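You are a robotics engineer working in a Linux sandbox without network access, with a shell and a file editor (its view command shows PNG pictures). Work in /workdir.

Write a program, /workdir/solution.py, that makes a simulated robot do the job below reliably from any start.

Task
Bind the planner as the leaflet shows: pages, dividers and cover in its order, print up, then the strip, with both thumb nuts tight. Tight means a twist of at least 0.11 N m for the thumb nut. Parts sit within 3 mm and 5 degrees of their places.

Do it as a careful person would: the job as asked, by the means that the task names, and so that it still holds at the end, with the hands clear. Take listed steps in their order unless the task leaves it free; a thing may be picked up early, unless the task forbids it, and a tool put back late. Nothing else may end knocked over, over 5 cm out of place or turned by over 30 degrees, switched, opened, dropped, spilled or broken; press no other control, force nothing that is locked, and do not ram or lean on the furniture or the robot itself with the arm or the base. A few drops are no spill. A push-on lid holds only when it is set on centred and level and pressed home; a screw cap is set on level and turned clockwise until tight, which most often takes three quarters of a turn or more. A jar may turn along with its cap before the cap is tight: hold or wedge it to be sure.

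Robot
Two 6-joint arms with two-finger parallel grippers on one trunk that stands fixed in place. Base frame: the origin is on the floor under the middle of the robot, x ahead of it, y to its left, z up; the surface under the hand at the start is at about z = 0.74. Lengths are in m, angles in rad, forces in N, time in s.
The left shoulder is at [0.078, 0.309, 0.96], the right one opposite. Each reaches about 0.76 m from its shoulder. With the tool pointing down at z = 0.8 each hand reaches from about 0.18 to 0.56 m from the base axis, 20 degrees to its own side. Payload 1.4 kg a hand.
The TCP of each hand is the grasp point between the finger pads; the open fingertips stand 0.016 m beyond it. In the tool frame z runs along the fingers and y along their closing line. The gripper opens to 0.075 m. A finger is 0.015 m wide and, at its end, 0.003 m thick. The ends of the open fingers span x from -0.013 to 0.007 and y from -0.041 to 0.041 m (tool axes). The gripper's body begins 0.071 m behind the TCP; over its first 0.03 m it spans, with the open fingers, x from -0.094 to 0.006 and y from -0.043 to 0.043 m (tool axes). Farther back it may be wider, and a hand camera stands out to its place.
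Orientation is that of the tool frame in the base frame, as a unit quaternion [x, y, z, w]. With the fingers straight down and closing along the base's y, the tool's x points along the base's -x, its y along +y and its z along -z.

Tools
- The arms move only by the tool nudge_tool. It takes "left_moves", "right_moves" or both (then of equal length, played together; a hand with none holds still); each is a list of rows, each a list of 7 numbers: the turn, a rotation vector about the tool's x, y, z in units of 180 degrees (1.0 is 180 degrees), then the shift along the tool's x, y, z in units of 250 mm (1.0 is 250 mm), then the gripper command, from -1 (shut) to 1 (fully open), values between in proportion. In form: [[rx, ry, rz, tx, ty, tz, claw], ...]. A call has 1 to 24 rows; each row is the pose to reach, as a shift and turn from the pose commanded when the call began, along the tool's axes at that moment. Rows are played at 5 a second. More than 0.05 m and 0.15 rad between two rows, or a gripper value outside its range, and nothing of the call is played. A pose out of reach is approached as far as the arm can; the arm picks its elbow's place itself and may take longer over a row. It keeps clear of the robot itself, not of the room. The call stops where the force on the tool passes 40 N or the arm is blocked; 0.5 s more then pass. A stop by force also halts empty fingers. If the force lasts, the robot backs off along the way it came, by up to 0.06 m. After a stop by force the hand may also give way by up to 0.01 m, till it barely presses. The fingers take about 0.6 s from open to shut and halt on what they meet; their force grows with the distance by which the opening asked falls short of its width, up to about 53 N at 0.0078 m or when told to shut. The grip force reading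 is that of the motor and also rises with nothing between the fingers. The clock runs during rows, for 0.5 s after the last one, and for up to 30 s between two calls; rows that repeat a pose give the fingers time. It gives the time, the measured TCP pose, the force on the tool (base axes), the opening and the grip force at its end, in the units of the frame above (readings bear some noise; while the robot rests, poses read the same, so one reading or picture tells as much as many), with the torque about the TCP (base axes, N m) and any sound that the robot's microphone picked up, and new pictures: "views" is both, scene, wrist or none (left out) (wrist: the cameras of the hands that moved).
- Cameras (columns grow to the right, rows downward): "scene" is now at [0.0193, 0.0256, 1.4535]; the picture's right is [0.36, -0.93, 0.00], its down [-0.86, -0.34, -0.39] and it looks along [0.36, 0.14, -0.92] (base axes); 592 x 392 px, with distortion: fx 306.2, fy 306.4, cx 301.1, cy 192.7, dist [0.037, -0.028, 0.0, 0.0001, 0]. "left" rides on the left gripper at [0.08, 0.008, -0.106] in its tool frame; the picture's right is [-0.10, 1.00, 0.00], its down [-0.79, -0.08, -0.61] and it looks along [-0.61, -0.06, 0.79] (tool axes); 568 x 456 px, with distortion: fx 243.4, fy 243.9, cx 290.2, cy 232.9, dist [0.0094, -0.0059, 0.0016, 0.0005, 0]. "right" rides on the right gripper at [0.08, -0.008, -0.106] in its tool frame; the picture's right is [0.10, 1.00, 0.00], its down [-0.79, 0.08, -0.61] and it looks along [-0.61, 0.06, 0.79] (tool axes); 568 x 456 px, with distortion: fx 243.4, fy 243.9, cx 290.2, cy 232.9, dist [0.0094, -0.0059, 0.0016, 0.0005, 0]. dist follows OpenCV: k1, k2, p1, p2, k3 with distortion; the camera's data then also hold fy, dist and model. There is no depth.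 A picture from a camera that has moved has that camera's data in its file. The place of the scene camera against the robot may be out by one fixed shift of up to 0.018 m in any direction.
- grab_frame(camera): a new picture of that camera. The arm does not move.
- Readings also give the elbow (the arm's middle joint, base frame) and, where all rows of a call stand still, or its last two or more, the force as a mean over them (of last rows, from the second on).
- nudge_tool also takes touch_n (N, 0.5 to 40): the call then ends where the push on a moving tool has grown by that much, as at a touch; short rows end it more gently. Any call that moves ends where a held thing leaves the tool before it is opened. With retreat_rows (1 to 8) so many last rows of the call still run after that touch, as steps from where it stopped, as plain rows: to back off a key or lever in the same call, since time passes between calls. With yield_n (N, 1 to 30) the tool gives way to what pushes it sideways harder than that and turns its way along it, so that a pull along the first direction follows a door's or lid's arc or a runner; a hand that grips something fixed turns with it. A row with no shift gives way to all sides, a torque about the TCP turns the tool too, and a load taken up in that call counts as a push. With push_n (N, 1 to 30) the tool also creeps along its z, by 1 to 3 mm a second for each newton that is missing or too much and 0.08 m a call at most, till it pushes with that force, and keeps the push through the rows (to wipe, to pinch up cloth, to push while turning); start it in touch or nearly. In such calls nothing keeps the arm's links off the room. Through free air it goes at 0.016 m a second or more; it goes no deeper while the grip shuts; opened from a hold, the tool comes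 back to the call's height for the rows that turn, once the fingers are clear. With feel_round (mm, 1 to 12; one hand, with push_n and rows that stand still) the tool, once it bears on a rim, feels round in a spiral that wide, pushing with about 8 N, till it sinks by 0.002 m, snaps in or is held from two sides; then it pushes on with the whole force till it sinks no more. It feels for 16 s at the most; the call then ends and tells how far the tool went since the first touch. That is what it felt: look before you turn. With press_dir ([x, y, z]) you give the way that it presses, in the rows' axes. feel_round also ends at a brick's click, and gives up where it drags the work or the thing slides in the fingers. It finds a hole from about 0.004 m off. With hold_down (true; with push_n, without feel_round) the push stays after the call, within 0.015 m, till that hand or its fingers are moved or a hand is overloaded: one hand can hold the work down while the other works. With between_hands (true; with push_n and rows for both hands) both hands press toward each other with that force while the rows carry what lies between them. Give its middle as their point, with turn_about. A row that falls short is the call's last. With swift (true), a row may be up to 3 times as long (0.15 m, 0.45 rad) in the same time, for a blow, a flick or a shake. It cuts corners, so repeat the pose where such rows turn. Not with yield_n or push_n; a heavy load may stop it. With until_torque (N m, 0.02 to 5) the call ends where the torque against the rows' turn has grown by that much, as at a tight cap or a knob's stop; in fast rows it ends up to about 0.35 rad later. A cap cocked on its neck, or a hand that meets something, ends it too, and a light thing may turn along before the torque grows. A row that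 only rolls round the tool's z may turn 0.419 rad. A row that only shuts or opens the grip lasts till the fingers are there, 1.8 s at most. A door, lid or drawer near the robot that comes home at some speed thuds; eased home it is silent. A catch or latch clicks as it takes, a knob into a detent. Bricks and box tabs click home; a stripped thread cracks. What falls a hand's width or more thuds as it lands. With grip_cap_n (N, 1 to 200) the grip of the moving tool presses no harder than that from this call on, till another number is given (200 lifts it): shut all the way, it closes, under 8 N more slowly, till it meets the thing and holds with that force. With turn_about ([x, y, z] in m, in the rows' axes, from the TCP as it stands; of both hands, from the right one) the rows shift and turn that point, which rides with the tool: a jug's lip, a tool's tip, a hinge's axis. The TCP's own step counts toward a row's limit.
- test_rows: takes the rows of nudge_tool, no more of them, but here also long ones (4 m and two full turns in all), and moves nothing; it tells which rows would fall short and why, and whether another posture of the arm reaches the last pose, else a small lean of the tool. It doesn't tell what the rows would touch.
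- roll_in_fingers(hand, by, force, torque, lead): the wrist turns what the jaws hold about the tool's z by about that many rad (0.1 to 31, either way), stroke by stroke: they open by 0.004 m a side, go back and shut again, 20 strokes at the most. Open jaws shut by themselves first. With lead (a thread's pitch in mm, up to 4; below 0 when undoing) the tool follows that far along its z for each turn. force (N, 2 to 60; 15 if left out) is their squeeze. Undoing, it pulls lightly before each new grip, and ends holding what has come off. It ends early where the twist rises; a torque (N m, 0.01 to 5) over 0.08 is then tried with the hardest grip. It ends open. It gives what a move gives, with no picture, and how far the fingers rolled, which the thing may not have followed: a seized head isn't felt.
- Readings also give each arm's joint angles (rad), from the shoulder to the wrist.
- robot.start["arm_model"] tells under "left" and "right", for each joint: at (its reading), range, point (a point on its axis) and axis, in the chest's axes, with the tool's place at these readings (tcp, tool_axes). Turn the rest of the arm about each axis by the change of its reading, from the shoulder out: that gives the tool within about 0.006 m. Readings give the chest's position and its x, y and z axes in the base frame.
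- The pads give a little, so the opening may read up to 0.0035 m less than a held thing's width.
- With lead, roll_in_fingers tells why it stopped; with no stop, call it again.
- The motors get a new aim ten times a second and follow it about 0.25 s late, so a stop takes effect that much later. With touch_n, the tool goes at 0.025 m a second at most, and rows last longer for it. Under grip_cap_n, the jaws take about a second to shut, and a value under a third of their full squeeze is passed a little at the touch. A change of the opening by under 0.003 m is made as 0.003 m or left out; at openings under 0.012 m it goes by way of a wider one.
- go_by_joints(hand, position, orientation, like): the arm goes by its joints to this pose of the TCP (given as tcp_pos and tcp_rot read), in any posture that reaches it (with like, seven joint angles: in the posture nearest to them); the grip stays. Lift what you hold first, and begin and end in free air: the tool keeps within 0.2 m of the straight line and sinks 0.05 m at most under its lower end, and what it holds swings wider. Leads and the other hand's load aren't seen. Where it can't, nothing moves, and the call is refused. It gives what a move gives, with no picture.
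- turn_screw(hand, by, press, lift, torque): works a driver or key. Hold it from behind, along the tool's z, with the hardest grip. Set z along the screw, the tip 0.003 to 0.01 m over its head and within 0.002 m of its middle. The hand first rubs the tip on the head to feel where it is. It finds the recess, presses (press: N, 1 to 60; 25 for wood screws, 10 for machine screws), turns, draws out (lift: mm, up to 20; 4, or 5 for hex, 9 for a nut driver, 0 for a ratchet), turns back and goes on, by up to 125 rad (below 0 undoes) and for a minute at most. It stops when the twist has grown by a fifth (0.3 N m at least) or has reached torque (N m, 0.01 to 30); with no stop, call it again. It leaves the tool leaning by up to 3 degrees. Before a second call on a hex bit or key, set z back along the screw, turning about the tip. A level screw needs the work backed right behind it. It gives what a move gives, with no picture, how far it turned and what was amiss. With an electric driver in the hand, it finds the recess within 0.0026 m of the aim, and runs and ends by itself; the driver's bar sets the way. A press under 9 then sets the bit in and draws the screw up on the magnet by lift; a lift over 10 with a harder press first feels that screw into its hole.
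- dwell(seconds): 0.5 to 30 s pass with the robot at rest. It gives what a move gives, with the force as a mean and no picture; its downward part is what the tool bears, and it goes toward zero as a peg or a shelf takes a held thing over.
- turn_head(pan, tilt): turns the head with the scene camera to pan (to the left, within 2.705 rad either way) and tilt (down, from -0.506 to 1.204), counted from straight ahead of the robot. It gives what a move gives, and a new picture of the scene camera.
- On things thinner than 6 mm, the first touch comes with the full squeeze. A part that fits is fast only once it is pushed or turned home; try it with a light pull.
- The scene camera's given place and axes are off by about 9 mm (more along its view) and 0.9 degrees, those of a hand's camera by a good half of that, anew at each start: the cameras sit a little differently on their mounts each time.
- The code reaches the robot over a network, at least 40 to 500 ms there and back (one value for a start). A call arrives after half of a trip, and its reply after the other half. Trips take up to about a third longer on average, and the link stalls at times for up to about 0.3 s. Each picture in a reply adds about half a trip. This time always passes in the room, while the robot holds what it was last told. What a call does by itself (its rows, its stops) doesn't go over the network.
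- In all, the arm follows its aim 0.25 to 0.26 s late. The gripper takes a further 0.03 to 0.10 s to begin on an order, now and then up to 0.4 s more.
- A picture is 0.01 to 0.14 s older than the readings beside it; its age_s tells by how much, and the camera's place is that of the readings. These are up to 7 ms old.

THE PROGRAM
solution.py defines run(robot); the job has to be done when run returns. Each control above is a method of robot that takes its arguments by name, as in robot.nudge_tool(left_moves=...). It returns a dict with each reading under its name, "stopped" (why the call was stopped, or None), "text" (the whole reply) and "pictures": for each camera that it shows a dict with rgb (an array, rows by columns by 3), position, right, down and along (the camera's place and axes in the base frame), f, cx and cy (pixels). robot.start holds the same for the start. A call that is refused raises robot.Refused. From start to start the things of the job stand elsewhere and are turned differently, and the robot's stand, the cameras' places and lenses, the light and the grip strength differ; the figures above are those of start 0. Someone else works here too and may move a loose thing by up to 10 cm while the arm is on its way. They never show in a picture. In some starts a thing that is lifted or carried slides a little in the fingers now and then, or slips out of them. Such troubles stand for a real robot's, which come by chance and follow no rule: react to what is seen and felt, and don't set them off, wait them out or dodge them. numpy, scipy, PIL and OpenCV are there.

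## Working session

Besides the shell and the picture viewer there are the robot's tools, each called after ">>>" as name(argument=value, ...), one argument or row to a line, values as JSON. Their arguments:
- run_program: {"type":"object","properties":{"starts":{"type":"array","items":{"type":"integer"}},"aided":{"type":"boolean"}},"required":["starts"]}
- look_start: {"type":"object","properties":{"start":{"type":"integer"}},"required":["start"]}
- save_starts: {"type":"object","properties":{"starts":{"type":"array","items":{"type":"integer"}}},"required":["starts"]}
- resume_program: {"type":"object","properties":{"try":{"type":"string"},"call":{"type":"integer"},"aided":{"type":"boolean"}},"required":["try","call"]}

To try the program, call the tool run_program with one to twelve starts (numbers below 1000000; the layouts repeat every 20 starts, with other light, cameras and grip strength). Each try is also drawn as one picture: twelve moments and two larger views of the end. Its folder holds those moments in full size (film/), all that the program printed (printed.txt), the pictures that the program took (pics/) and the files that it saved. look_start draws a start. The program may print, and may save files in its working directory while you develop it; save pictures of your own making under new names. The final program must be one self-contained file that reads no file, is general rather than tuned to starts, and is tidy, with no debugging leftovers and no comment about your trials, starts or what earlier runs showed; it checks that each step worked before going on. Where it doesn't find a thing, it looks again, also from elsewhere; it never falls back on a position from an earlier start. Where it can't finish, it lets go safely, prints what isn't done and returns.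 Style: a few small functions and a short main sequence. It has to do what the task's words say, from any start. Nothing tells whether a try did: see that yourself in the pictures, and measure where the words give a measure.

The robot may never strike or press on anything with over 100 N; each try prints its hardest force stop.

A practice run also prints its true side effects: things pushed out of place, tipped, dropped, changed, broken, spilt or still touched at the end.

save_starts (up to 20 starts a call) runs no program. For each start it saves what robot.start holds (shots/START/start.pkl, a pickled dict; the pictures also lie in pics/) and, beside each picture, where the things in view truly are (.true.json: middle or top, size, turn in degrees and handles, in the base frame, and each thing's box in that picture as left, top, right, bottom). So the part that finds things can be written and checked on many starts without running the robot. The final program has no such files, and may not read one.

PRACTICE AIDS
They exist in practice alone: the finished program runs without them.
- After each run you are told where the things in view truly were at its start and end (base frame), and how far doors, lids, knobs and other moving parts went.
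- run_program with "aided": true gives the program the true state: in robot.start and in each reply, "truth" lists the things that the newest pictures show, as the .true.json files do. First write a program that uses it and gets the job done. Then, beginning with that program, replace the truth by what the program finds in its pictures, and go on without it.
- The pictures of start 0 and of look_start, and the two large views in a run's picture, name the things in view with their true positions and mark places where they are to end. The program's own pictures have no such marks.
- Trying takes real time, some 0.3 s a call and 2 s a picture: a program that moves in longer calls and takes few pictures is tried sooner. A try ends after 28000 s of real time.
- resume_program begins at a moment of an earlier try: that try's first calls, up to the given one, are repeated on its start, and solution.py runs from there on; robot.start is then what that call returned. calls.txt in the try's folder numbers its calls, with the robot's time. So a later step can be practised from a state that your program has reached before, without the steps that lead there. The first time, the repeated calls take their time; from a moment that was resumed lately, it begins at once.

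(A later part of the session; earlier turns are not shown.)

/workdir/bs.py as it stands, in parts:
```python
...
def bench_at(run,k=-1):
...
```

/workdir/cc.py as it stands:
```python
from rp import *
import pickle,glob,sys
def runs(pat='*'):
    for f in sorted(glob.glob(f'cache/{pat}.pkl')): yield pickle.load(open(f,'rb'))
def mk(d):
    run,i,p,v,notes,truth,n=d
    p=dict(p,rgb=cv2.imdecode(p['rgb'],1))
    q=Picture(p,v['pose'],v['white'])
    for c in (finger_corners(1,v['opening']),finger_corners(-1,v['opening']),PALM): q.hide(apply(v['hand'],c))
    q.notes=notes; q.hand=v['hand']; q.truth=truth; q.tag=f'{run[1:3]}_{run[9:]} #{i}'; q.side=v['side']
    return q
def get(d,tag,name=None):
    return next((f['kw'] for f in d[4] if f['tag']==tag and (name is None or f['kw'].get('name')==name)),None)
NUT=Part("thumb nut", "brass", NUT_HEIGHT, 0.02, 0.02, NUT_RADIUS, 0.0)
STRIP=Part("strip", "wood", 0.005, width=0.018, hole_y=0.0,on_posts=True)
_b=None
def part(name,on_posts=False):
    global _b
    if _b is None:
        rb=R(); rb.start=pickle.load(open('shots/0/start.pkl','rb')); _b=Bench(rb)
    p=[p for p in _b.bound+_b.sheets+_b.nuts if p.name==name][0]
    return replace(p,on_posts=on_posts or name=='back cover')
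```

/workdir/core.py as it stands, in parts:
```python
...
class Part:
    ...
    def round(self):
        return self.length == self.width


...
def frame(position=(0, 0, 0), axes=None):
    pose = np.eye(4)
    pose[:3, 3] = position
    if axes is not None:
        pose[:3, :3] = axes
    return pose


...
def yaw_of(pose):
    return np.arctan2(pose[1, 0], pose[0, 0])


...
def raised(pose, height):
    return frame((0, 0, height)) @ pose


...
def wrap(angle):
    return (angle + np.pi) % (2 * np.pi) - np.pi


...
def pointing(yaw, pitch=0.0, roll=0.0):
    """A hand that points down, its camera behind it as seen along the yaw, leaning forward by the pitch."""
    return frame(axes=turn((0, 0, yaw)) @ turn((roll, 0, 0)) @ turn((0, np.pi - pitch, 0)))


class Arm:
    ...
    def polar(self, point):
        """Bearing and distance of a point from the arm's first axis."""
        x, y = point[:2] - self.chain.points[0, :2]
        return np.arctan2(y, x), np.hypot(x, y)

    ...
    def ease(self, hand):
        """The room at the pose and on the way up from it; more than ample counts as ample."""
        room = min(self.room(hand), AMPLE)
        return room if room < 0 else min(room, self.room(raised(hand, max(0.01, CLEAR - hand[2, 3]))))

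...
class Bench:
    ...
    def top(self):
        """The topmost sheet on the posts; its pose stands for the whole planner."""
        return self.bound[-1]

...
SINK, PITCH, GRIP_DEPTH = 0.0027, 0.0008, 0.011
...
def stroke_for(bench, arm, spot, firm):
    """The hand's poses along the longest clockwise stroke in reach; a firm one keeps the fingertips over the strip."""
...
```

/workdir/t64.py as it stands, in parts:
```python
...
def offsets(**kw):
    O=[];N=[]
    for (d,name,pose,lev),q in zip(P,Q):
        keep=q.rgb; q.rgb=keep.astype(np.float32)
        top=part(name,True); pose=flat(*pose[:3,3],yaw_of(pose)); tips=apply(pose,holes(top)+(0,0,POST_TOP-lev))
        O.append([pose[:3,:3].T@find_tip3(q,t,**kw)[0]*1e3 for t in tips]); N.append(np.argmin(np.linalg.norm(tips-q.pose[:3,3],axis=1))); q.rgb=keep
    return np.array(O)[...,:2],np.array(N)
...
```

```bash
cd /workdir && cat tr.py && cat bs.py && tail -30 runs/045_start83/printed.txt | cut -c1-250
```

```text
# trace of a run: python3 tr.py RUN [from_call [to_call]] [tags]
import sys,lg,numpy as np
from core import *
np.set_printoptions(precision=1, suppress=True, linewidth=200)
def P(p): return '(%.0f %.0f %.1f %.0fd)'%(p[0,3]*1e3,p[1,3]*1e3,(p[2,3]-.74)*1e3,np.degrees(yaw_of(p)))
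def fmt(k,v):
    if k in('bench','eye','hand'): return ''
    if isinstance(v,np.ndarray): return f'{k}='+(P(v) if v.shape==(4,4) else ' '.join('%.1f'%x for x in v.ravel()*1e3))
    if isinstance(v,list): return f'{k}='+' '.join(P(x) if isinstance(x,np.ndarray) else '%.2f'%x[0] if isinstance(x,tuple) else str(x) for x in v[:4])
    if isinstance(v,(float,np.floating)): return f'{k}=%.3g'%v
    return f'{v}' if k in('name','side') else f'{k}={v}'
def trace(run,a=0,b=10**6,tags=None):
    st,log=lg.load(run,False); n=0; npic=0
    for e in log:
        if e['call']!='note':
            n+=1; r=e['r']; npic+=len(r.get('pictures') or {})
            if a<=n<=b and 'torque' not in (r.get('stopped') or '') and (r.get('stopped') or e.get('refused') or 'out of reach' in r.get('text','') or e['call'] not in('nudge_tool','grab_frame','go_by_joints')):
                print(n,e['call'],'!!',r.get('stopped'),e.get('refused',''),r.get('text','')[:200].replace('\n',' '))
        elif a<=n<=b and (e['tag'] in tags if tags else e['tag'] not in('cal',)):
            extra=''
            if e['tag'] in('twist','seton'):
                i=next(k for k,f in enumerate(log) if f is e)
                T=next((f['r']['truth'] for f in (log[i:] if e['tag']=='twist' else log[i::-1]) if f['r'].get('pictures') and f['r'].get('truth')),[])
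                S=[t for t in T if t['name']=='binding strip']
                extra=' || '+' '.join('%s z%.0f rel %.0f'%(t['centre'][:2],t['foot_top_z'][0]*1e3,(t['yaw']-S[0]['yaw'])%360) for t in T if 'nut' in t['name'] and t['centre'][2]>.77 and S)+(' strip %.0f'%S[0]['yaw'] if S else '')
            print(f'{n}#{npic-1}',e['tag'],' '.join(fmt(k,v) for k,v in e['kw'].items())+extra)
if __name__=='__main__':
    nums=[int(x) for x in sys.argv[2:] if x.isdigit()]; tags=[x for x in sys.argv[2:] if not x.isdigit()]
    trace(sys.argv[1],*nums,tags=tags)
# bench from the k-th state note of a run
from cc import *
def bench_at(run,k=-1):
    st,log=lg.load(run,False); rb=R(); rb.start=st; b=Bench(rb)
    S=[e['kw']['bench'] for e in log if e.get('tag')=='state'][k]
    for a,d in zip(b.arms,S['arms']):
        for key in ('offsets','base','white','eye','trim','caution'): setattr(a,key,d[key])
    for p,d in zip(b.bound[:1]+b.sheets+b.nuts,S['parts']): vars(p).update(d)
    b.bound+=[p for p in b.sheets if p.on_posts]; b.trays=[Part(**t) for t in S['trays']]; b.racks=S.get('racks') or [d['pose'] for d in [e['kw']['bench'] for e in log if e.get('tag')=='state'][0]['parts'][1:9]]
    return b
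Trying again: had no room to turn the thumb nut.
Trying again: had no room to turn the thumb nut.
Trying again: had no room to turn the thumb nut.
Trying again: had no room to turn the thumb nut.
Trying again: had no room to turn the thumb nut.
Trying again: had no room to turn the thumb nut.
Trying again: had no room to turn the thumb nut.
Trying again: had no room to turn the thumb nut.
Trying again: had no room to turn the thumb nut.
Trying again: had no room to turn the thumb nut.
Trying again: had no room to turn the thumb nut.
Trying again: had no room to turn the thumb nut.
Giving up: a step failed again and again.
Not done: thumb nut.
calls 1280 cpu 475
```

```bash
cd /workdir && python3 tr.py 045_start83 strip twist trouble | cut -c1-260 | tail -75
```

```text
845#244 strip pose=(412 60 39.2 1d) swing=0.0175 score=993
853#245 twist angle=3.4 turned=7.75 sunk=1.47 stopped= || 
858#246 strip pose=(414 58 39.2 0d) swing=0.0175 score=1e+03
866#247 twist angle=3.4 turned=11.1 sunk=1.46 stopped= || 
871#248 strip pose=(417 58 39.2 -1d) swing=0.0175 score=1.04e+03
882#250 twist angle=3.4 turned=14.5 sunk=1.27 stopped= || 
887#251 strip pose=(418 56 39.2 -2d) swing=0.0175 score=1.02e+03
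895#252 twist angle=3.4 turned=17.9 sunk=1.56 stopped= || 
900#253 strip pose=(419 55 39.2 -2d) swing=0 score=1.03e+03
907#254 twist angle=1.4 turned=19.3 sunk=-0.555 stopped= || 
911#255 strip pose=(420 55 39.2 -3d) swing=0.0175 score=1.04e+03
918#256 twist angle=1.3 turned=20.6 sunk=0.804 stopped= || 
922#257 strip pose=(421 54 39.2 -3d) swing=0 score=1.04e+03
932#259 twist angle=1.2 turned=21.8 sunk=-0.843 stopped= || 
936#260 strip pose=(421 54 39.2 -4d) swing=0.0175 score=1.06e+03
943#261 twist angle=1.2 turned=23 sunk=0.322 stopped= || 
947#262 strip pose=(422 53 39.2 -4d) swing=0 score=1.06e+03
954#263 twist angle=1.1 turned=24.1 sunk=0.651 stopped= || 
958#264 strip pose=(423 53 39.2 -5d) swing=0.0175 score=1.05e+03
965#265 twist angle=1.1 turned=25.2 sunk=0.657 stopped= || 
969#266 strip pose=(423 52 39.2 -6d) swing=0.0175 score=1.04e+03
979#268 twist angle=1 turned=26.2 sunk=0.0513 stopped= || 
983#269 strip pose=(424 51 39.2 -6d) swing=0 score=1.08e+03
993#271 twist angle=1 turned=26.9 sunk=-0.421 stopped=stopped in row 11 (left hand): the torque grew by the amount || 
997#272 strip pose=(424 51 39.2 -6d) swing=0 score=1.09e+03
1004#273 twist angle=1 turned=27.9 sunk=0.269 stopped= || 
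1008#274 strip pose=(424 50 39.2 -6d) swing=0 score=1.06e+03
1015#275 twist angle=0.9 turned=28.8 sunk=0.194 stopped= || 
1019#276 strip pose=(424 49 39.2 -4d) swing=-0.0349 score=480
1027#277 twist angle=1 turned=29.8 sunk=-0.372 stopped=stopped in row 13 (left hand): the torque grew by the amount || 
1031#278 strip pose=(424 50 39.2 -7d) swing=0.0524 score=1.07e+03
1038#279 twist angle=1 turned=30.8 sunk=-0.274 stopped= || 
1042#280 strip pose=(424 49 39.2 -7d) swing=0 score=1.09e+03
1049#281 twist angle=0.9 turned=31.7 sunk=0.257 stopped= || 
1053#282 strip pose=(424 49 39.2 -7d) swing=0 score=1.08e+03
1060#283 twist angle=0.9 turned=32.6 sunk=0.584 stopped= || 
1064#284 strip pose=(424 49 39.2 -8d) swing=0.0175 score=1.08e+03
1071#285 twist angle=0.9 turned=33.5 sunk=0.0664 stopped= || 
1075#286 strip pose=(424 48 39.2 -8d) swing=0 score=1.09e+03
1085#288 twist angle=0.9 turned=34.4 sunk=0.533 stopped= || 
1089#289 strip pose=(426 47 39.2 -9d) swing=0.0175 score=1.09e+03
1099#291 twist angle=0.8 turned=35.2 sunk=0.382 stopped= || 
1103#292 strip pose=(427 46 39.2 -9d) swing=0 score=1.09e+03
1113#294 twist angle=0.8 turned=35.4 sunk=-0.165 stopped=stopped in row 5 (left hand): the torque grew by the amount  || 
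1118#295 strip pose=(426 44 39.2 -7d) swing=-0.0349 score=392
1125#296 twist angle=0.8 turned=36.2 sunk=1.05 stopped= || 
1129#297 strip pose=(427 45 39.2 -8d) swing=0.0175 score=418
1142#300 twist angle=0.8 turned=37 sunk=1.14 stopped= || 
1147#301 strip pose=(429 45 39.2 -10d) swing=0.0349 score=1.1e+03
1154#302 twist angle=0.7 turned=37.6 sunk=-0.298 stopped= || 
1158#303 strip pose=(430 45 39.2 -11d) swing=0.0175 score=1.11e+03
1165#304 twist angle=0.6 turned=38.2 sunk=0.303 stopped= || 
1169#305 strip pose=(430 44 39.2 -12d) swing=0.0175 score=1.1e+03
1179#307 twist angle=0.6 turned=38.8 sunk=-1.37 stopped= || 
1183#308 strip pose=(430 43 39.2 -12d) swing=0 score=1.11e+03
1190#309 twist angle=0.6 turned=39.4 sunk=-0.0219 stopped= || 
1194#310 strip pose=(431 41 39.2 -13d) swing=0.0175 score=1.11e+03
1201#311 twist angle=0.5 turned=39.9 sunk=-0.0227 stopped= || 
1205#312 strip pose=(433 40 39.2 -14d) swing=0.0175 score=1.12e+03
1218#315 twist angle=0.5 turned=40.4 sunk=-0.753 stopped=stopped in row 8 (left hand): the torque grew by the amount  || 
1222#316 strip pose=(433 40 39.2 -15d) swing=0.0175 score=1.11e+03
1229#317 twist angle=0.5 turned=40.8 sunk=-0.92 stopped= || 
1233#318 strip pose=(434 39 39.2 -16d) swing=0.0175 score=1.1e+03
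1233#318 trouble had no room to turn the thumb nut
1239#320 trouble had no room to turn the thumb nut
1243#322 trouble had no room to turn the thumb nut
1247#324 trouble had no room to turn the thumb nut
1251#326 trouble had no room to turn the thumb nut
1255#328 trouble had no room to turn the thumb nut
1259#330 trouble had no room to turn the thumb nut
1263#332 trouble had no room to turn the thumb nut
1267#334 trouble had no room to turn the thumb nut
1271#336 trouble had no room to turn the thumb nut
1275#338 trouble had no room to turn the thumb nut
1279#340 trouble had no room to turn the thumb nut
```

```bash
cd /workdir && cat src/30_arm.py
```

```text
# ---------------------------------------------------------------- arms

TIP = frame((0, 0, 0.016))
WRIST = np.array((-0.04, 0, -0.073))
TIP_MARKS = np.array([(0.0053, y, -0.0007) for y in (-0.0398, 0.0398)])
LEADS = np.array([(-7, -25, -17, -12, -12.5, -9), (7, 20, 13, 9.5, 12.5, 9)]) / 1000
PLAY = np.array([0.003, 0.0015, 0.0003, 0.0008, 0.0014, 0.001])
ENOUGH, AMPLE = 0.04, 0.25
STEADY_REACH = 0.555


def pointing(yaw, pitch=0.0, roll=0.0):
    """A hand that points down, its camera behind it as seen along the yaw, leaning forward by the pitch."""
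    return frame(axes=turn((0, 0, yaw)) @ turn((roll, 0, 0)) @ turn((0, np.pi - pitch, 0)))


class Arm:
    """One arm: what its readings truly mean, and moves that allow for the friction and play in its joints."""

    def __init__(self, robot, side):
        start = robot.start
        self.robot, self.side = robot, side
        self.chain = Chain(start["arm_model"][side], np.array(start["chest position"]))
        self.offsets, self.heading, self.slack, self.joints = np.zeros((4, 6))
        self.trim = np.zeros_like(LEADS)
        self.base, self.white, self.claw, self.load, self.grasp = np.eye(4), None, OPEN, None, None
        self.stopped, self.caution = "", 0.0
        self.read(start)
        self.eye = self.mount = inverse(self.hand_at(self.joints)) @ camera_pose(start["pictures"][side])
        self.rest()

    def read(self, reply):
        axes = Rotation.from_quat(reply[self.side + "_tcp_rot"]).as_matrix()
        self.note_joints(self.chain.backward(frame(reply[self.side + "_tcp_pos"], axes)))
        self.reply, self.opening = reply, reply[self.side + "_opening"]

    def note_joints(self, joints):
        self.slack = np.clip(self.slack + joints - self.joints, -PLAY, PLAY)
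        self.joints = joints

    def hand_at(self, joints):
        return self.base @ self.chain.forward(joints + self.offsets) @ TIP

    def joints_for(self, hand):
        return self.chain.backward(inverse(self.base) @ hand @ inverse(TIP)) - self.offsets

    @property
    def hand(self):
        return self.hand_at(self.joints - self.slack)

    @property
    def carried(self):
        return self.hand @ inverse(self.grasp)

    def polar(self, point):
        """Bearing and distance of a point from the arm's first axis."""
        x, y = point[:2] - self.chain.points[0, :2]
        return np.arctan2(y, x), np.hypot(x, y)

    def spot(self, bearing, distance, z):
        return np.r_[self.chain.points[0, :2] + distance * np.array([np.cos(bearing), np.sin(bearing)]), z]

    def room(self, hand):
        """How far (rad) the pose is from the joints' stops and from bringing the hand or its camera to the body."""
        joints = self.joints_for(hand)
        room = self.chain.room(joints)
        if room < 0 or hand[0, 3] > 0.36:
            return room
        tip = self.chain.forward(joints) @ TIP
        camera, wrist = (tip @ self.mount)[:3, 3], apply(tip, WRIST)
        gaps = [max(abs(camera) - (0.195, 0.46, 0.868)), self.polar(camera)[1] - 0.08,
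                max(abs(wrist) - (0.238, 0.488, 0.895)), self.polar(tip[:3, 3])[1] - 0.175]
        return min(room, 10 * (min(gaps) - self.caution))

    def ease(self, hand):
        """The room at the pose and on the way up from it; more than ample counts as ample."""
        room = min(self.room(hand), AMPLE)
        return room if room < 0 else min(room, self.room(raised(hand, max(0.01, CLEAR - hand[2, 3]))))

    def placing(self, part, pose, grasp):
        """The hand's pose that puts the part there with that grasp; a round part is turned to suit the arm."""
        if part.round:
            pose = flat(*pose[:3, 3], self.polar(pose[:3, 3])[0] / 2 - yaw_of(grasp @ pointing(0)))
        return pose @ grasp

    def rest(self):
        """Makes the present pose the aim, after a call that has left the aim unknown."""
        tool = self.chain.forward(self.joints)
        like = self.reply[self.side + "_joint angles"]
        try:
            self.read(self.robot.go_by_joints(hand=self.side, position=tool[:3, 3].tolist(), like=like,
                                              orientation=Rotation.from_matrix(tool[:3, :3]).as_quat().tolist()))
        except self.robot.Refused:
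            pass
        self.aim, self.heading = tool, np.zeros(6)

    def play(self, aims, passing=None, **options):
        """Sends the aims to the arm, with rows in between where they lie far apart. Tells whether all were reached."""
        rows = []
        for a, b in zip([self.aim] + aims, aims):
            step = numbers_of(inverse(a) @ b)
            count = int(max(np.linalg.norm(step[:3]) / 0.048, np.linalg.norm(step[3:]) / 0.145)) + 1
            rows += [between(a, b, (k + 1) / count) for k in range(count)]
        for first in range(0, len(rows), 24):
            steps = [numbers_of(inverse(self.aim) @ row) for row in rows[first:first + 24]]
            moves = [[*map(float, s[3:] / np.pi), *map(float, s[:3] / 0.25), 2 * self.claw / OPEN - 1] for s in steps]
            reply = self.robot.nudge_tool(**{self.side + "_moves": moves}, **options)
            if passing is not None and first + 24 >= len(rows):
                for joints in passing:
                    self.note_joints(joints)
            self.read(reply)
            self.aim, self.stopped = rows[first + len(steps) - 1], reply["stopped"] or ""
            self.caution = min(self.caution + 0.004 * ("robot's body" in reply["text"]), 0.016)
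            if reply["stopped"] or "out of reach" in reply["text"]:
                self.rest()
                return False
        return True

    def aim_for(self, motors, heading):
        """The aim that brings the joints there: ahead of each by what its friction holds back on that heading."""
        load = np.clip(self.polar(self.chain.forward(motors)[:3, 3])[1] / 0.4, 0.6, 1.15)
        down, up = LEADS * (1, load, 1, 1, 1, 1) + self.trim
        return self.chain.forward(motors + (up + down + heading * (up - down)) / 2)

    def follow(self, path, hold=4, learn=0.5, **options):
        """Moves through the joint angles and learns from how closely the joints arrive."""
        aims, motors, slack = [], [self.joints], self.slack
        for joints in path:
            wanted = joints + slack - motors[-1]
            slack = np.where(abs(wanted) > 3e-4, np.sign(wanted) * PLAY, slack)
            motors.append(joints + slack)
            change = motors[-1] - motors[-2]
            self.heading = np.where(abs(change) > 3e-4, np.sign(change), self.heading)
            if not aims:
                aims.append(self.aim_for(motors[0], 0.8 * self.heading))
            aims.append(self.aim_for(motors[-1], self.heading))
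        done = self.play(aims + aims[-1:] * hold, passing=motors[:-2] if len(motors) > 5 else None, **options)
        if done and hold > 2:
            lesson = learn * np.clip(motors[-1] - self.joints, -0.008, 0.008)
            self.trim = np.clip(self.trim + lesson * [self.heading < 0, self.heading > 0], -0.015, 0.015)
        return done

    def line(self, start, target, step):
        """Joint angles on the way round the arm's foot to the target, closer together toward the end."""
        ends = []
        for hand in (start, target):
            (bearing, distance), yaw = self.polar(hand[:3, 3]), yaw_of(hand @ pointing(0))
            lean = turn_of(flat(0, 0, 0, -yaw) @ hand @ pointing(0))
            ends.append(np.r_[bearing, distance, hand[2, 3], bearing + wrap(yaw - bearing), lean])
        change = ends[1] - ends[0]
        span = max(np.linalg.norm(change[:3] * (ends[0][1], 1, 1)) / step, np.linalg.norm(change[3:]) / 0.11, 1e-6)
        left = [k for k in [*np.arange(int(span) + 1, 0, -1) - 0.2, 0.4, 0.2, 0.08] if k < span - 0.05]
        ways = [ends[1] - change * k / span for k in left + [0]]
        return [self.joints_for(frame(self.spot(*w[:3]), turn((0, 0, w[3])) @ turn(w[4:])) @ pointing(0)) for w in ways]

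    def move(self, *targets, step=0.03, **options):
        """Moves the hand through the targets."""
        legs = zip((self.hand,) + targets, targets)
        return self.follow([joints for start, target in legs for joints in self.line(start, target, step)], **options)

    def travel(self, target, **options):
        """Goes up clear of the posts, across and down to the target."""
        here = self.hand
        over = [raised(hand, CLEAR - hand[2, 3]) for hand in (here, target) if hand[2, 3] < CLEAR]
        near = apart(here, target) < 0.025 and angle_between(here, target) < 0.2
        return self.move(*([] if near else over), target, **options)

    def home_in(self, target):
        """Comes down on the target with every joint in motion, which ends most closely where it is meant to."""
        joints = self.joints_for(target)
        back = self.joints_for(raised(target, 0.015)) - joints
        back = np.where(back < -1e-4, -1, 1) * np.maximum(abs(back), 0.018)
        self.move(self.hand_at(joints + back), hold=1)
        return self.follow([joints + share * back for share in (0.7, 0.45, 0.25, 0.1, 0)])

    def park(self):
        bearing = 0.7 if self.side == "left" else -0.7
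        target = frame(self.spot(bearing, 0.28, 0.95)) @ pointing(bearing)
        if np.linalg.norm((self.hand - target)[:3, 3]) > 0.03:
            self.travel(target, hold=1, step=0.04)

    def relax(self):
        """Takes the lead off the joints, so that they do not creep on."""
        self.heading = np.zeros(6)
        self.play([self.aim_for(self.joints, self.heading)])

    def grip(self, opening, **options):
        self.claw = opening
        self.play([self.aim] * 3, **options)

    def look(self):
        """A new picture of the hand's camera, with the hand itself masked."""
        shot = self.robot.grab_frame(camera=self.side)["pictures"][self.side]
        picture = Picture(shot, self.hand @ self.eye, self.white)
        for corners in (finger_corners(1, self.opening), finger_corners(-1, self.opening), PALM):
            picture.hide(apply(self.hand, corners))
        return picture

    def view(self, point, height, yaw=0.0, pitch=0.1, roll=0.0):
        """A pose in reach from which the camera, that high over the point, sees it clear of the fingers; or None."""
        for share, more in itertools.product((1, 0.5, 0), (0, 0.12, -0.12, 0.25, -0.25, 0.4, 0.55)):
            axes = pointing(self.polar(point)[0] + share * yaw, min(pitch + more, 0.7), roll)[:3, :3]
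            ray = axes @ (-0.25, 0, 1)
            hand = frame(point + ray * height / ray[2] - axes @ self.eye[:3, 3], axes)
            hand[2, 3] = max(hand[2, 3], CLEAR)
            if self.room(hand) > 0.08:
                return hand
        return None


def fit_arm(arm, views, tips, lens, height):
    """Fits the joints' offsets and the camera's place so that all views agree on one level part at that height."""
    def use(x):
        arm.offsets, arm.eye, arm.base = np.r_[0, x[:5]], arm.mount @ step_of(x[5:11]), frame((0, 0, x[11]))

    def misses(x):
        use(x)
        lens.pose, spot = arm.eye, inverse(flat(x[12], x[13], height, x[14]))
        errors = [numbers_of(spot @ arm.hand_at(joints) @ arm.eye @ seen) for joints, seen in views]
        errors = np.ravel(errors / spreads(0.0007, 0.0007, 0.006, 0.0025))
        errors = np.r_[errors, [] if tips is None else (lens.project(TIP_MARKS) - tips).ravel() / 0.4]
        return np.r_[np.arcsinh(errors / 2) * 2, x[:12] / np.repeat([0.04, 0.006, 0.01, 0.003], [5, 3, 3, 1])]

    last = arm.hand_at(views[-1][0]) @ arm.eye @ views[-1][1]
    use(least_squares(misses, np.r_[np.zeros(12), last[:2, 3], yaw_of(last)], x_scale=0.01).x)
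    drift = np.mean([(arm.hand_at(joints) - arm.chain.forward(joints) @ TIP)[:2, 3] for joints, _ in views], 0)
    arm.base[:2, 3] = -drift


VIEWS = [(0.21, 0, 0.15, 0), (0.24, 0.6, 0.0, 0.15), (0.17, 1.1, 0.35, -0.2), (0.19, 0.4, 0.5, 0.25),
         (0.17, 0, -0.1, -0.25), (0.25, -0.3, 0.45, -0.1), (0.18, -1.1, 0.1, 0.25), (0.21, -0.7, 0.4, -0.25),
         (0.16, -0.2, 0.25, 0.1), (0.19, 0.3, 0.1, -0.1)]


def calibrate(arm, part):
    """Looks at one resting part from many sides to learn where the hand and its camera truly are."""
    views, brightest, height = [], 0, part.pose[2, 3]
    for above, yaw, pitch, roll in VIEWS:
        middle = part.pose[:3, 3]
        hand = arm.view(middle, above, yaw, pitch, roll)
        if hand is None or not arm.move(hand):
            continue
        picture = arm.look()
        brightest = np.maximum(brightest, picture.rgb.max(2))
        _, rough = find_shapes(picture, part, middle[:2], 0.12, height)[0]
        pose, share = fit_part(picture, part, same_way_round(rough, part.pose), spreads(0.01, 0.01, 0.06, 0.1))
        note('cal', share=share, pose=pose)
        if share > 0.8:
            views.append((arm.joints - arm.slack, inverse(picture.pose) @ pose))
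            fit_arm(arm, views, None, picture, height)
            part.pose = levelled(arm.hand @ arm.eye @ views[-1][1], height)
    if len(views) < 4:
        return False
    picture.pose = arm.eye
    tips = np.array([find_tip(brightest, near) for near in picture.project(TIP_MARKS)])
    fit_arm(arm, views, tips, picture, height)
    note('calibrated', side=arm.side, views=len(views), offsets=arm.offsets, base=arm.base, eye=arm.eye)
    return True
```

```bash
cd /workdir && cat src/80_main.py src/10_head.py
```

```text
# ---------------------------------------------------------------- the job

def recover(bench):
    """After a mishap: lays back what is still held and lifts the open hands."""
    for arm in bench.arms:
        if holds_load(arm):
            rise(arm)
            try:
                set_down(arm, arm.load.pose)
            except Trouble as trouble:
                print(trouble)
        if arm.load is not None:
            arm.load.pose = levelled(arm.carried, arm.load.pose[2, 3])
        if arm.load is not None or arm.hand[2, 3] < CLEAR:
            let_go(arm)
        arm.claw = OPEN


def insist(bench, step, *parts):
    """Does the step, and starts it afresh if something goes wrong."""
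    for _ in range(12):
        try:
            return step(bench, *parts)
        except Trouble as trouble:
            print(f"Trying again: {trouble}.")
            note('trouble', name=str(trouble))
            recover(bench)
    raise Missing("a step failed again and again")


def run(robot):
    bench = Bench(robot)
    try:
        take_stock(bench)
        insist(bench, settle_planner)
        for step, parts in ((bind, bench.sheets), (put_on, bench.nuts), (tighten, bench.nuts)):
            for part in parts:
                note('state', bench=bench)
                insist(bench, step, part)
    except (Missing, robot.Refused) as reason:
        print(f"Giving up: {reason}.")
        recover(bench)
    note('state', bench=bench)
    for arm in bench.arms:
        arm.park()
    undone = [part.name for part in bench.sheets + bench.nuts if not (part.tight if part.round else part.on_posts)]
    print(f"Not done: {', '.join(undone)}." if undone else "The planner is bound and both thumb nuts are tight.")
"""Binds the post-bound planner: threads pages, dividers, cover and strip on the posts and screws the nuts tight.

Poses are 4x4 matrices in the base frame. A part's frame lies in the middle of its top face, x along its
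length and y toward its holes. A hand's frame has the tool's axes and lies between the fingertips.
"""
import functools
import itertools
from dataclasses import dataclass, field, replace

import cv2
import numpy as np
from scipy.ndimage import gaussian_filter1d
from scipy.optimize import least_squares
from scipy.spatial.transform import Rotation

TABLE = 0.74
TRAY, RAILS = TABLE + 0.004, TABLE + 0.012
FAR_EDGE = 0.66
POST_TOP = TABLE + 0.0475
CLEAR = POST_TOP + 0.022
HOLE_X, HOLE_Y, HOLE_RADIUS = 0.052, 0.018, 0.003
NUT_HEIGHT, NUT_RADIUS, CHAMFER = 0.0135, 0.00968, 0.00155
OPEN, FULL_GRIP = 0.075, 55

# Colours against the white cloth: log(red / green), log(blue / green), log(brightness).
TINTS = {
    "pale green": (-0.26, -0.18, 0.0), "green": (-0.57, -0.46, -0.35),
    "pale yellow": (0.05, -0.44, 0.1), "yellow": (0.15, -1.15, 0.05),
    "pale pink": (0.27, 0.12, 0.05), "pink": (0.62, 0.23, -0.08),
    "purple": (0.18, 0.36, -0.1), "brown": (0.27, -0.29, -0.65), "wood": (0.27, -0.52, -0.25),
    "white": (0.0, 0.0, 0.0), "grey": (0.0, 0.02, -0.8),
}


@dataclass(eq=False)
class Part:
    name: str
    tint: str
    thick: float
    length: float = 0.150
    width: float = 0.056
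    corner: float = 0.004
    hole_y: float = HOLE_Y
    post: tuple = (0.0, 0.0)
    misses: int = 0
    turned: float = 0.0
    printed: bool = False
    on_posts: bool = False
    tight: bool = False
    pose: np.ndarray = None
    tried: list = field(default_factory=list)

    @property
    def round(self):
        return self.length == self.width


PLANNER = Part("planner", "purple", 0.05, length=0.174)


class Trouble(Exception):
    """A step did not work out and may be tried again."""


class Missing(Exception):
    """Something that the job needs is not to be had."""


# ---------------------------------------------------------------- geometry

def turn(vector):
    return cv2.Rodrigues(np.array(vector, float))[0]


def turn_of(matrix):
    return Rotation.from_matrix(matrix[:3, :3]).as_rotvec()


def frame(position=(0, 0, 0), axes=None):
    pose = np.eye(4)
    pose[:3, 3] = position
    if axes is not None:
        pose[:3, :3] = axes
    return pose


def inverse(pose):
    return frame(-pose[:3, :3].T @ pose[:3, 3], pose[:3, :3].T)


def step_of(numbers):
    """The pose given by a shift and a rotation vector."""
    return frame(numbers[:3], turn(numbers[3:6]))


def numbers_of(pose):
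    return np.r_[pose[:3, 3], turn_of(pose)]


def apply(pose, points):
    return np.asarray(points) @ pose[:3, :3].T + pose[:3, 3]


def flat(x, y, z, yaw):
    return frame((x, y, z), turn((0, 0, yaw)))


def yaw_of(pose):
    return np.arctan2(pose[1, 0], pose[0, 0])


def tilt_of(pose):
    return np.arccos(min(1.0, abs(pose[2, 2])))


def levelled(pose, z=None):
    return flat(pose[0, 3], pose[1, 3], pose[2, 3] if z is None else z, yaw_of(pose))


def raised(pose, height):
    return frame((0, 0, height)) @ pose


def apart(a, b):
    return np.linalg.norm(a[:2, 3] - b[:2, 3])


def angle_between(a, b):
    return np.linalg.norm(turn_of(inverse(a) @ b))


def between(a, b, share):
    swing = turn(share * turn_of(b[:3, :3] @ a[:3, :3].T))
    return frame(a[:3, 3] + share * (b[:3, 3] - a[:3, 3]), swing @ a[:3, :3])


def wrap(angle):
    return (angle + np.pi) % (2 * np.pi) - np.pi


def squared_up(axes):
    return Rotation.from_matrix(np.array(axes, float).T).as_matrix()


HALF_TURN = flat(0, 0, 0, np.pi)
JOINTS = [0, 1, 3, 4, 5, 6]


def same_way_round(pose, other):
    return pose if abs(wrap(yaw_of(pose) - yaw_of(other))) < np.pi / 2 else pose @ HALF_TURN


class Chain:
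    """Kinematics of one arm: a turret, three joints in an upright plane, a sideways lean and a roll."""

    def __init__(self, model, chest):
        self.at = np.array(model["at"])[JOINTS]
        self.low, self.high = np.array(model["range"])[JOINTS].T
        self.points = np.array(model["point"])[JOINTS] + chest
        self.axes = np.array([a / np.linalg.norm(a) for a in np.array(model["axis"])[JOINTS]])
        self.home = frame(np.array(model["tcp"]) + chest, squared_up(model["tool_axes"]))
        p = self.points
        wrist = p[5] + self.axes[5] * ((p[4] - p[5]) @ self.axes[5])
        self.wrist = apply(inverse(self.home), wrist)
        self.links = np.linalg.norm([(p[1] - p[0]) * (1, 1, 0), p[2] - p[1], p[3] - p[2], wrist - p[3]], axis=1)
        self.zero = self.angles(self.home)
        self.signs = np.array([np.sign(self.angles(self.forward(self.at + 0.05 * e)) - self.zero) @ e
                               for e in np.eye(6)])

    def forward(self, joints):
        pose = np.eye(4)
        for point, axis, angle in zip(self.points, self.axes, joints - self.at):
            swing = turn(axis * angle)
            pose = pose @ frame(point - swing @ point, swing)
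        return pose @ self.home

    def angles(self, pose):
        offset, upper, fore, last = self.links
        wrist = apply(pose, self.wrist)
        dx, dy = wrist[:2] - self.points[0, :2]
        turret = np.arctan2(dy, dx)
        axes = turn((0, 0, -turret)) @ pose[:3, :3]
        dip = np.arctan2(axes[0, 2], axes[2, 2]) % (2 * np.pi)
        across = np.array([np.cos(dip), 0, -np.sin(dip)]) @ axes
        out = np.hypot(dx, dy) - offset - last * np.sin(dip)
        up = wrist[2] - self.points[1, 2] - last * np.cos(dip)
        bend = np.arccos(np.clip((out ** 2 + up ** 2 - upper ** 2 - fore ** 2) / (2 * upper * fore), -1, 1))
        shoulder = np.arctan2(out, up) - np.arctan2(fore * np.sin(bend), upper + fore * np.cos(bend))
        lean = np.arcsin(np.clip(axes[1, 2], -1, 1))
        return np.array([turret, shoulder, bend, dip - shoulder - bend, lean, np.arctan2(across[1], across[0])])

    def backward(self, pose):
        return self.at + self.signs * (self.angles(pose) - self.zero)

    def room(self, joints):
        """How far (rad) the nearest joint is from its stop, or the elbow from being nearly straight."""
        bend = self.zero[2] + joints[2] - self.at[2]
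        return min((joints - self.low).min(), (self.high - joints).min(), 0.5 * (bend - 0.15))
```

```bash
cd /workdir && cat > t80.py <<'EOF'
from bs import *
b=bench_at('045_start83',-1)
print(b.top().pose[:2,3],np.degrees(yaw_of(b.top().pose)))
for n in b.nuts:
    print(n.pose[:3,3],n.turned,n.tight)
    for a in b.arms:
        spot=raised(n.pose,-GRIP_DEPTH)[:3,3]
        print(a.side,np.degrees(a.polar(spot)[0]).round(),a.polar(spot)[1].round(3),[len(stroke_for(b,a,spot,f)) for f in (False,True)],a.caution, a.offsets.round(3))
        hands = [frame(spot) @ pointing(a.polar(spot)[0] + roll) for roll in np.arange(1.7, -1.71, -0.1)]
        print(' '.join('%.2f'%a.ease(h) for h in hands))
        print(' '.join('%4.0f'%np.degrees(wrap(yaw_of(h)-yaw_of(b.top().pose))) for h in hands))
print(b.arms[0].chain.low,b.arms[0].chain.high)
print([ (t.pose[:2,3].round(3),round(np.degrees(yaw_of(t.pose))),t.length,t.width) for t in b.trays])
EOF
python3 t80.py; python3 tr.py 045_start83 strip twist trouble | cut -c1-160 | head -60; cat src/50_plan.py
```

```text
[0.434 0.037] -15.654478987294448
[0.357 0.06  0.797] 45.97216069455395 True
left -39.0 0.382 [35, 11] 0.0 [ 0.     0.001  0.012 -0.014  0.009  0.008]
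0.25 0.25 0.25 0.25 0.25 0.25 0.25 0.25 0.25 0.25 0.25 0.25 0.25 0.25 0.25 0.25 0.25 0.25 0.25 0.25 0.25 0.25 0.25 0.25 0.25 0.25 0.25 0.25 0.25 0.25 0.25 0.25 0.25 0.25 0.25
-106 -112 -117 -123 -129 -135 -140 -146 -152 -157 -163 -169 -175  180  174  168  162  157  151  145  139  134  128  122  117  111  105   99   94   88   82   76   71   65   59
right 50.0 0.466 [35, 11] 0.0 [ 0.    -0.008  0.024  0.015 -0.011  0.035]
0.25 0.25 0.25 0.25 0.25 0.25 0.25 0.25 0.25 0.25 0.25 0.23 0.22 0.21 0.20 0.19 0.19 0.19 0.19 0.20 0.20 0.21 0.23 0.24 0.25 0.25 0.25 0.25 0.25 0.25 0.25 0.25 0.25 0.25 0.25
 -16  -22  -28  -34  -39  -45  -51  -57  -62  -68  -74  -80  -85  -91  -97 -102 -108 -114 -120 -125 -131 -137 -143 -148 -154 -160 -165 -171 -177  177  172  166  160  154  149
[0.485 0.024 0.795] 40.83095980716912 False
left -33.0 0.506 [5, 5] 0.0 [ 0.     0.001  0.012 -0.014  0.009  0.008]
0.22 0.19 0.16 0.13 0.08 0.03 -0.08 -0.08 -0.08 -0.08 -0.08 -0.08 -0.08 -0.08 -0.08 -0.08 -0.08 -0.08 -0.08 -0.08 -0.08 -0.08 -0.08 -0.08 -0.08 -0.08 -0.08 -0.06 -0.08 0.03 0.08 0.13 0.16 0.20 0.23
-100 -106 -111 -117 -123 -129 -134 -140 -146 -151 -157 -163 -169 -174  180  174  168  163  157  151  145  140  134  128  123  117  111  105  100   94   88   82   77   71   65
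right 37.0 0.534 [0, 0] 0.0 [ 0.    -0.008  0.024  0.015 -0.011  0.035]
-0.01 -0.01 -0.09 -0.09 -0.09 -0.09 -0.09 -0.09 -0.09 -0.09 -0.09 -0.09 -0.09 -0.09 -0.09 -0.09 -0.09 -0.09 -0.09 -0.09 -0.09 -0.09 -0.09 -0.09 -0.09 -0.09 -0.09 -0.09 -0.09 -0.09 -0.09 -0.09 -0.09 -0.09 0.01
 -30  -35  -41  -47  -52  -58  -64  -70  -75  -81  -87  -93  -98 -104 -110 -116 -121 -127 -133 -138 -144 -150 -156 -161 -167 -173 -179  176  170  164  159  153  147  141  136
[-2.583 -1.536  0.035 -1.536  0.035 -2.059] [3.019 2.059 3.054 1.536 3.107 2.059]
[(array([0.519, 0.374]), 3, 0.3, 0.28), (array([ 0.501, -0.174]), 0, 0.3, 0.28)]
443#162 twist angle=1 turned=0.988 sunk=0.318 stopped= || 
497#179 twist angle=1 turned=0.987 sunk=-1.12 stopped=stopped in row 14 (left hand): the torque grew by the amount || 
510#184 strip pose=(410 77 40.1 1d) swing=0.00325 score=1.05e+03
518#185 twist angle=3.4 turned=4.37 sunk=1.11 stopped= || 
523#186 strip pose=(411 76 40.1 2d) swing=-0.0175 score=1.08e+03
534#188 twist angle=3.4 turned=7.76 sunk=1.22 stopped= || 
539#189 strip pose=(412 74 40.1 2d) swing=0 score=1.07e+03
547#190 twist angle=3.4 turned=11.1 sunk=0.684 stopped= || 
552#191 strip pose=(413 73 40.1 2d) swing=0 score=1.08e+03
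560#192 twist angle=3.4 turned=14.5 sunk=0.879 stopped= || 
565#193 strip pose=(415 72 40.1 3d) swing=-0.0175 score=1.07e+03
573#194 twist angle=3.4 turned=17.9 sunk=1 stopped= || 
578#195 strip pose=(415 70 40.1 3d) swing=0 score=1.08e+03
586#196 twist angle=3.4 turned=21.3 sunk=1.41 stopped= || 
591#197 strip pose=(417 69 40.1 3d) swing=0 score=1.08e+03
599#198 twist angle=3.4 turned=24.7 sunk=1.1 stopped= || 
604#199 strip pose=(418 68 40.1 3d) swing=0 score=1.06e+03
612#200 twist angle=3.4 turned=28.1 sunk=0.71 stopped= || 
617#201 strip pose=(420 67 40.1 4d) swing=-0.0175 score=1.08e+03
625#202 twist angle=3.4 turned=31.5 sunk=1.17 stopped= || 
630#203 strip pose=(420 65 40.1 4d) swing=0 score=1.08e+03
638#204 twist angle=3.4 turned=34.9 sunk=1.22 stopped= || 
643#205 strip pose=(422 65 40.1 4d) swing=0 score=1.08e+03
650#206 twist angle=1.32 turned=36.2 sunk=-0.138 stopped= || 
654#207 strip pose=(422 63 40.1 2d) swing=0.0349 score=280
661#208 twist angle=1 turned=36.9 sunk=1.21 stopped=stopped in row 10 (left hand): the torque grew by the amount || 
665#209 strip pose=(422 60 40.1 -2d) swing=0.0698 score=209
675#211 twist angle=1 turned=37.6 sunk=2.43 stopped=stopped in row 9 (left hand): the torque grew by the amount  || 
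679#212 strip pose=(422 64 40.1 3d) swing=-0.0873 score=217
686#213 twist angle=1 turned=38.3 sunk=-0.502 stopped=stopped in row 9 (left hand): the torque grew by the amount  || 
690#214 strip pose=(420 65 40.1 4d) swing=-0.0175 score=197
697#215 twist angle=1 turned=39.2 sunk=4.55 stopped=stopped in row 11 (left hand): the torque grew by the amount || 
701#216 strip pose=(420 66 40.1 4d) swing=0 score=247
708#217 twist angle=1 turned=39.9 sunk=3.65 stopped=stopped in row 10 (left hand): the torque grew by the amount || 
712#218 strip pose=(421 67 40.1 5d) swing=-0.0175 score=251
719#219 twist angle=1 turned=40.6 sunk=4.17 stopped=stopped in row 9 (left hand): the torque grew by the amount  || 
723#220 strip pose=(419 67 40.1 5d) swing=0 score=243
730#221 twist angle=1 turned=41.3 sunk=3.65 stopped=stopped in row 9 (left hand): the torque grew by the amount  || 
734#222 strip pose=(418 67 40.1 5d) swing=0 score=239
741#223 twist angle=1 turned=41.9 sunk=4.01 stopped=stopped in row 8 (left hand): the torque grew by the amount  || 
745#224 strip pose=(418 68 40.1 6d) swing=-0.0175 score=241
755#226 twist angle=1 turned=42.5 sunk=1.72 stopped=stopped in row 8 (left hand): the torque grew by the amount  || 
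759#227 strip pose=(417 67 40.1 5d) swing=0.0175 score=247
766#228 twist angle=1 turned=43.1 sunk=3.7 stopped=stopped in row 9 (left hand): the torque grew by the amount  || 
770#229 strip pose=(415 67 40.1 5d) swing=0 score=243
777#230 twist angle=1 turned=43.7 sunk=4.72 stopped=stopped in row 8 (left hand): the torque grew by the amount  || 
781#231 strip pose=(415 66 40.1 4d) swing=0.0175 score=259
788#232 twist angle=1 turned=44.3 sunk=2.71 stopped=stopped in row 10 (left hand): the torque grew by the amount || 
792#233 strip pose=(412 68 40.1 6d) swing=-0.0349 score=238
799#234 twist angle=1 turned=44.9 sunk=4.09 stopped=stopped in row 8 (left hand): the torque grew by the amount  || 
803#235 strip pose=(411 65 40.1 4d) swing=0.0349 score=241
810#236 twist angle=1 turned=45.5 sunk=2.38 stopped=stopped in row 9 (left hand): the torque grew by the amount  || 
814#237 strip pose=(409 61 40.1 1d) swing=0.0524 score=297
821#238 twist angle=1 turned=46 sunk=3.68 stopped=stopped in row 8 (left hand): the torque grew by the amount  || 
825#239 strip pose=(408 56 40.1 -4d) swing=0.0873 score=222
832#242 strip pose=(409 61 39.2 2d) swing=-0.00566 score=985
840#243 twist angle=3.4 turned=4.36 sunk=1.03 stopped= || 
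845#244 strip pose=(412 60 39.2 1d) swing=0.0175 score=993
853#245 twist angle=3.4 turned=7.75 sunk=1.47 stopped= || 
858#246 strip pose=(414 58 39.2 0d) swing=0.0175 score=1e+03


# ---------------------------------------------------------------- planning

def grasps(part, threading):
    """Ways to hold the part, as (awkwardness, hand's pose in the part's frame with the fingertips at its top face)."""
    if part.round:
        ways = [(0, 0)] if threading else itertools.product((0, -0.15, 0.2, 0.4, 0.55, 0.65), (0, 0.0025, -0.0025))
        return [(0.1 * abs(pitch) + 0.1 * (pitch > 0.6) + 6 * abs(aside),
                 flat(0, 0, 0, yaw) @ frame((0, aside, 0.006 * np.sin(abs(pitch)))) @ pointing(0, pitch))
                for pitch, aside in ways for yaw in np.radians(range(0, 360, 15))]
    ways = list(itertools.product((0.022, 0.0, -0.022), (0.26, 0.14, 0.4, 0.0), [0]))
    if not threading:
        leans = [side * lean for lean in (0.05, 0.09, 0.12, 0.15, 0.21, 0.27) for side in (1, -1)
                 if lean * part.width < 0.005]
        places = [0.025 if part.width > 0.03 else 0.02] + ([0.008, 0.033] if part.tried else [])
        ways += itertools.product(places, (0.14, 0.26, 0.4, 0.52, 0.65), [0] + leans)
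    return [(0.15 * abs(pitch - 0.26) + abs(nearer - 0.022) + 0.3 * abs(lean) + (80 * lean * part.width) ** 2,
             flat(0, 0, 0, flip) @ frame((-nearer, 0, 0.006 * np.sin(pitch))) @ pointing(0, pitch, lean))
            for nearer, pitch, lean in ways for flip in (0, np.pi)]


def grasp_depth(bench, part, threading):
    """How far below the part's top face the fingertips go. Every other try at a nut beside a rim stays above that."""
    if part.on_posts:
        return bench.level(part) - TABLE + 0.003
    if part.round and not threading:
        at_rim = any(-0.022 < beyond(tray, tray.pose, part.pose[:3, 3]) < 0 for tray in bench.trays)
        return 0.006 if at_rim and len(part.tried) % 2 else 0.0105
    if touches_planner(bench, part) and part.pose[2, 3] - part.thick > bench.level(bench.top()) - 0.004:
        return 0.8 * part.thick
    return part.thick + (0.001 if 0.004 < part.thick < 0.01 else 0.004)


def touches_planner(bench, part):
    """Whether the loose part lies on the planner or against it."""
    return not part.on_posts and beyond(PLANNER, bench.planner().pose, apply(part.pose, rim(part)[0])).min() < 0


def obstacles(bench, part):
    """The other loose parts and the planner; for a part that touches it, its stack and posts one by one."""
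    planner = [] if part.on_posts else [bench.planner()]
    if touches_planner(bench, part):
        planner = [replace(PLANNER, pose=levelled(PLANNER.pose, bench.level(bench.top())))]
        planner += [replace(nut, pose=over_posts(bench, nut)) for nut in bench.nuts]
    return [other for other in bench.loose() if other is not part] + planner


def claw_for(part):
    """How wide the fingers are opened to take the part."""
    return min(OPEN, part.width + (0.011 if part.round else 0.02))


@functools.cache
def hand_points(opening):
    """Points on the open fingers and under the camera, in the hand's frame."""
    fingers = [(x, side * (opening / 2 + y), -up) for up in (0, 0.005, 0.01, 0.016, 0.035, 0.055) for side in (1, -1)
               for x in np.linspace(-0.004 - 0.96 * up, 0.006, 4) for y in (0, 0.003 + 0.3 * up)]
    return np.array(fingers + [(x, y, -0.105) for x in (0.06, 0.105) for y in (-0.03, 0, 0.03)])


def crowding(bench, part, hand, others):
    """A demerit for an open hand that would come down on a tray's rim or rail, or on one of the other things."""
    points = apply(hand, hand_points(claw_for(part)))
    gaps = [np.maximum(abs(beyond(tray, tray.pose, points) + 0.003) - 0.003, points[:, 2] - RAILS)
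            for tray in bench.trays]
    gaps += [np.maximum(beyond(other, other.pose, points), points[:, 2] - other.pose[2, 3])
             for other in others if apart(other.pose, hand) < 0.25]
    gaps = np.min(gaps, 0)
    return 20 * np.clip(0.006 - gaps, 0, 0.01).max() + 100 * np.clip(0.004 - gaps, 0, 0.008).mean()


def repeats(part, hand):
    """How often the part has been taken like that before."""
    return sum(apart(hand, other) < 0.008 and angle_between(hand, other) < 0.1 for other in part.tried)


def holds(bench, part, pose, threading):
    """The arms and grasps that can take the part from that pose, as (ease, awkwardness, arm, grasp)."""
    low = raised(pose, -grasp_depth(bench, part, threading))
    others = obstacles(bench, part) + [rail for rail in bench.rails if apart(rail.pose, pose) < 0.075]
    options = [(arm.ease(low @ grasp), cost, arm, grasp)
               for cost, grasp in grasps(part, threading) for arm in bench.arms]
    options = [(ease, cost + crowding(bench, part, low @ grasp, others) + 0.05 * repeats(part, low @ grasp), arm, grasp)
               for ease, cost, arm, grasp in options if ease > ENOUGH]
    return sorted(options, key=lambda option: option[1] - option[0])


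def best_hold(part, options, goal):
    """Of the holds, the best (merit, arm, grasp) that also reaches the goal; without one, the arm is None."""
    best = (-np.inf, None, None)
    for ease, cost, arm, grasp in options:
        if ease - cost > best[0]:
            hand = arm.placing(part, goal, grasp)
            ease = min(ease, arm.ease(hand), 5 * (STEADY_REACH - arm.polar(hand[:3, 3])[1]))
            if ease > ENOUGH and ease - cost > best[0]:
                best = (ease - cost, arm, grasp)
    return best


def over_posts(bench, part, planner=None):
    """The part's pose with its holes on the posts and its underside at their tips."""
    top = bench.top()
    return (top.pose if planner is None else planner) @ frame(
        (part.post[0], part.post[1] + top.hole_y - part.hole_y, POST_TOP - bench.level(top) + part.thick))


def clearance(bench, part, pose, trays=True):
    """How far the part at that pose would be from everything else."""
    points = apply(pose, rim(part)[0][::4])
    return min(beyond(other, other.pose, points).min() for other in bench.trays * trays + obstacles(bench, part))


def table_spots(bench, part, yaws):
    """Free poses for the part on the cloth between the trays, each with a demerit for being cramped."""
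    middle = (bench.trays[0].pose[:3, 3] + bench.trays[1].pose[:3, 3]) / 2
    poses = [flat(middle[0] + x, middle[1] + y, part.pose[2, 3], yaw) for x in np.arange(-0.09, 0.1, 0.03)
             for y in np.arange(-0.12, 0.13, 0.03) for yaw in ([0] if part.round else yaws)]
    spots = [(clearance(bench, part, pose), pose) for pose in poses]
    return [(4 * max(0, 0.04 - free), pose) for free, pose in spots if free > 0.015]


def work_pose(bench):
    """Where the planner should lie so that the arms can bring as much as possible straight to its posts."""
    top = bench.top()
    options = {part: holds(bench, part, part.pose, True) for part in bench.loose() if not part.round}
    options = {part: ways for part, ways in options.items() if ways}

    def merit(demerit, pose):
        sheets = [max(best_hold(part, ways, over_posts(bench, part, pose))[0], -0.1) for part, ways in options.items()]
        posts = [max(min(arm.room(frame(post) @ pointing(arm.polar(post)[0] + roll)) for roll in (-0.7, 0.7))
                     for arm in bench.arms) for post in apply(levelled(pose, POST_TOP), holes(top)) - (0.015, 0, 0)]
        return np.mean(sheets or 0) + 0.3 * min(sheets or [0]) + min(min(posts), 0.15) - demerit

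    here = (2 * max(0, 0.02 - clearance(bench, top, top.pose)) - (0.04 if top is bench.bound[0] else 0.25), top.pose)
    return max([here] + table_spots(bench, top, np.radians(range(0, 360, 15))), key=lambda spot: merit(*spot))[1]


def free_spots(bench, part):
    """Poses in the trays and on the cloth where the part can be put down, each with a demerit."""
    if part.round:
        spots = [(0.12, levelled(rack @ frame((0, y, 0)), TRAY + part.thick))
                 for rack in bench.racks[:6] for y in (0, 0.022, -0.022)]
    else:
        spots = [(0, levelled(rack, RAILS + part.thick) @ flip) for rack in bench.racks * (not part.on_posts)
                 for flip in (np.eye(4), HALF_TURN)]
    spots = [(demerit, pose) for demerit, pose in spots if clearance(bench, part, pose, trays=False) > 0.012]
    return spots + [(0.1 + demerit, levelled(pose, part.pose[2, 3] if part.on_posts else TABLE + part.thick))
                    for demerit, pose in table_spots(bench, part, np.radians(range(0, 360, 30)))]


def stopover(bench, part, goal, threading, detour=True):
    """A free pose to which one hold brings the part, and from which another, or two more, reach the goal; or None."""
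    first = holds(bench, part, part.pose, False)
    second = [hold for hold in holds(bench, part, goal, threading) if best_hold(part, [hold], goal)[1] is not None]
    spots = [(best_hold(part, first, pose)[0] - demerit, pose) for demerit, pose in free_spots(bench, part)]
    spots = sorted((spot for spot in spots if spot[0] > -np.inf), key=lambda spot: -spot[0])
    merit, pose = max(((merit + best_hold(part, second, pose)[0], pose) for merit, pose in spots),
                      key=lambda spot: spot[0], default=(-np.inf, None))
    if merit > -np.inf:
        return pose
    return next((pose for _, pose in spots[:20 * detour]
                 if stopover(bench, replace(part, pose=pose), goal, threading, False) is not None), None)
```

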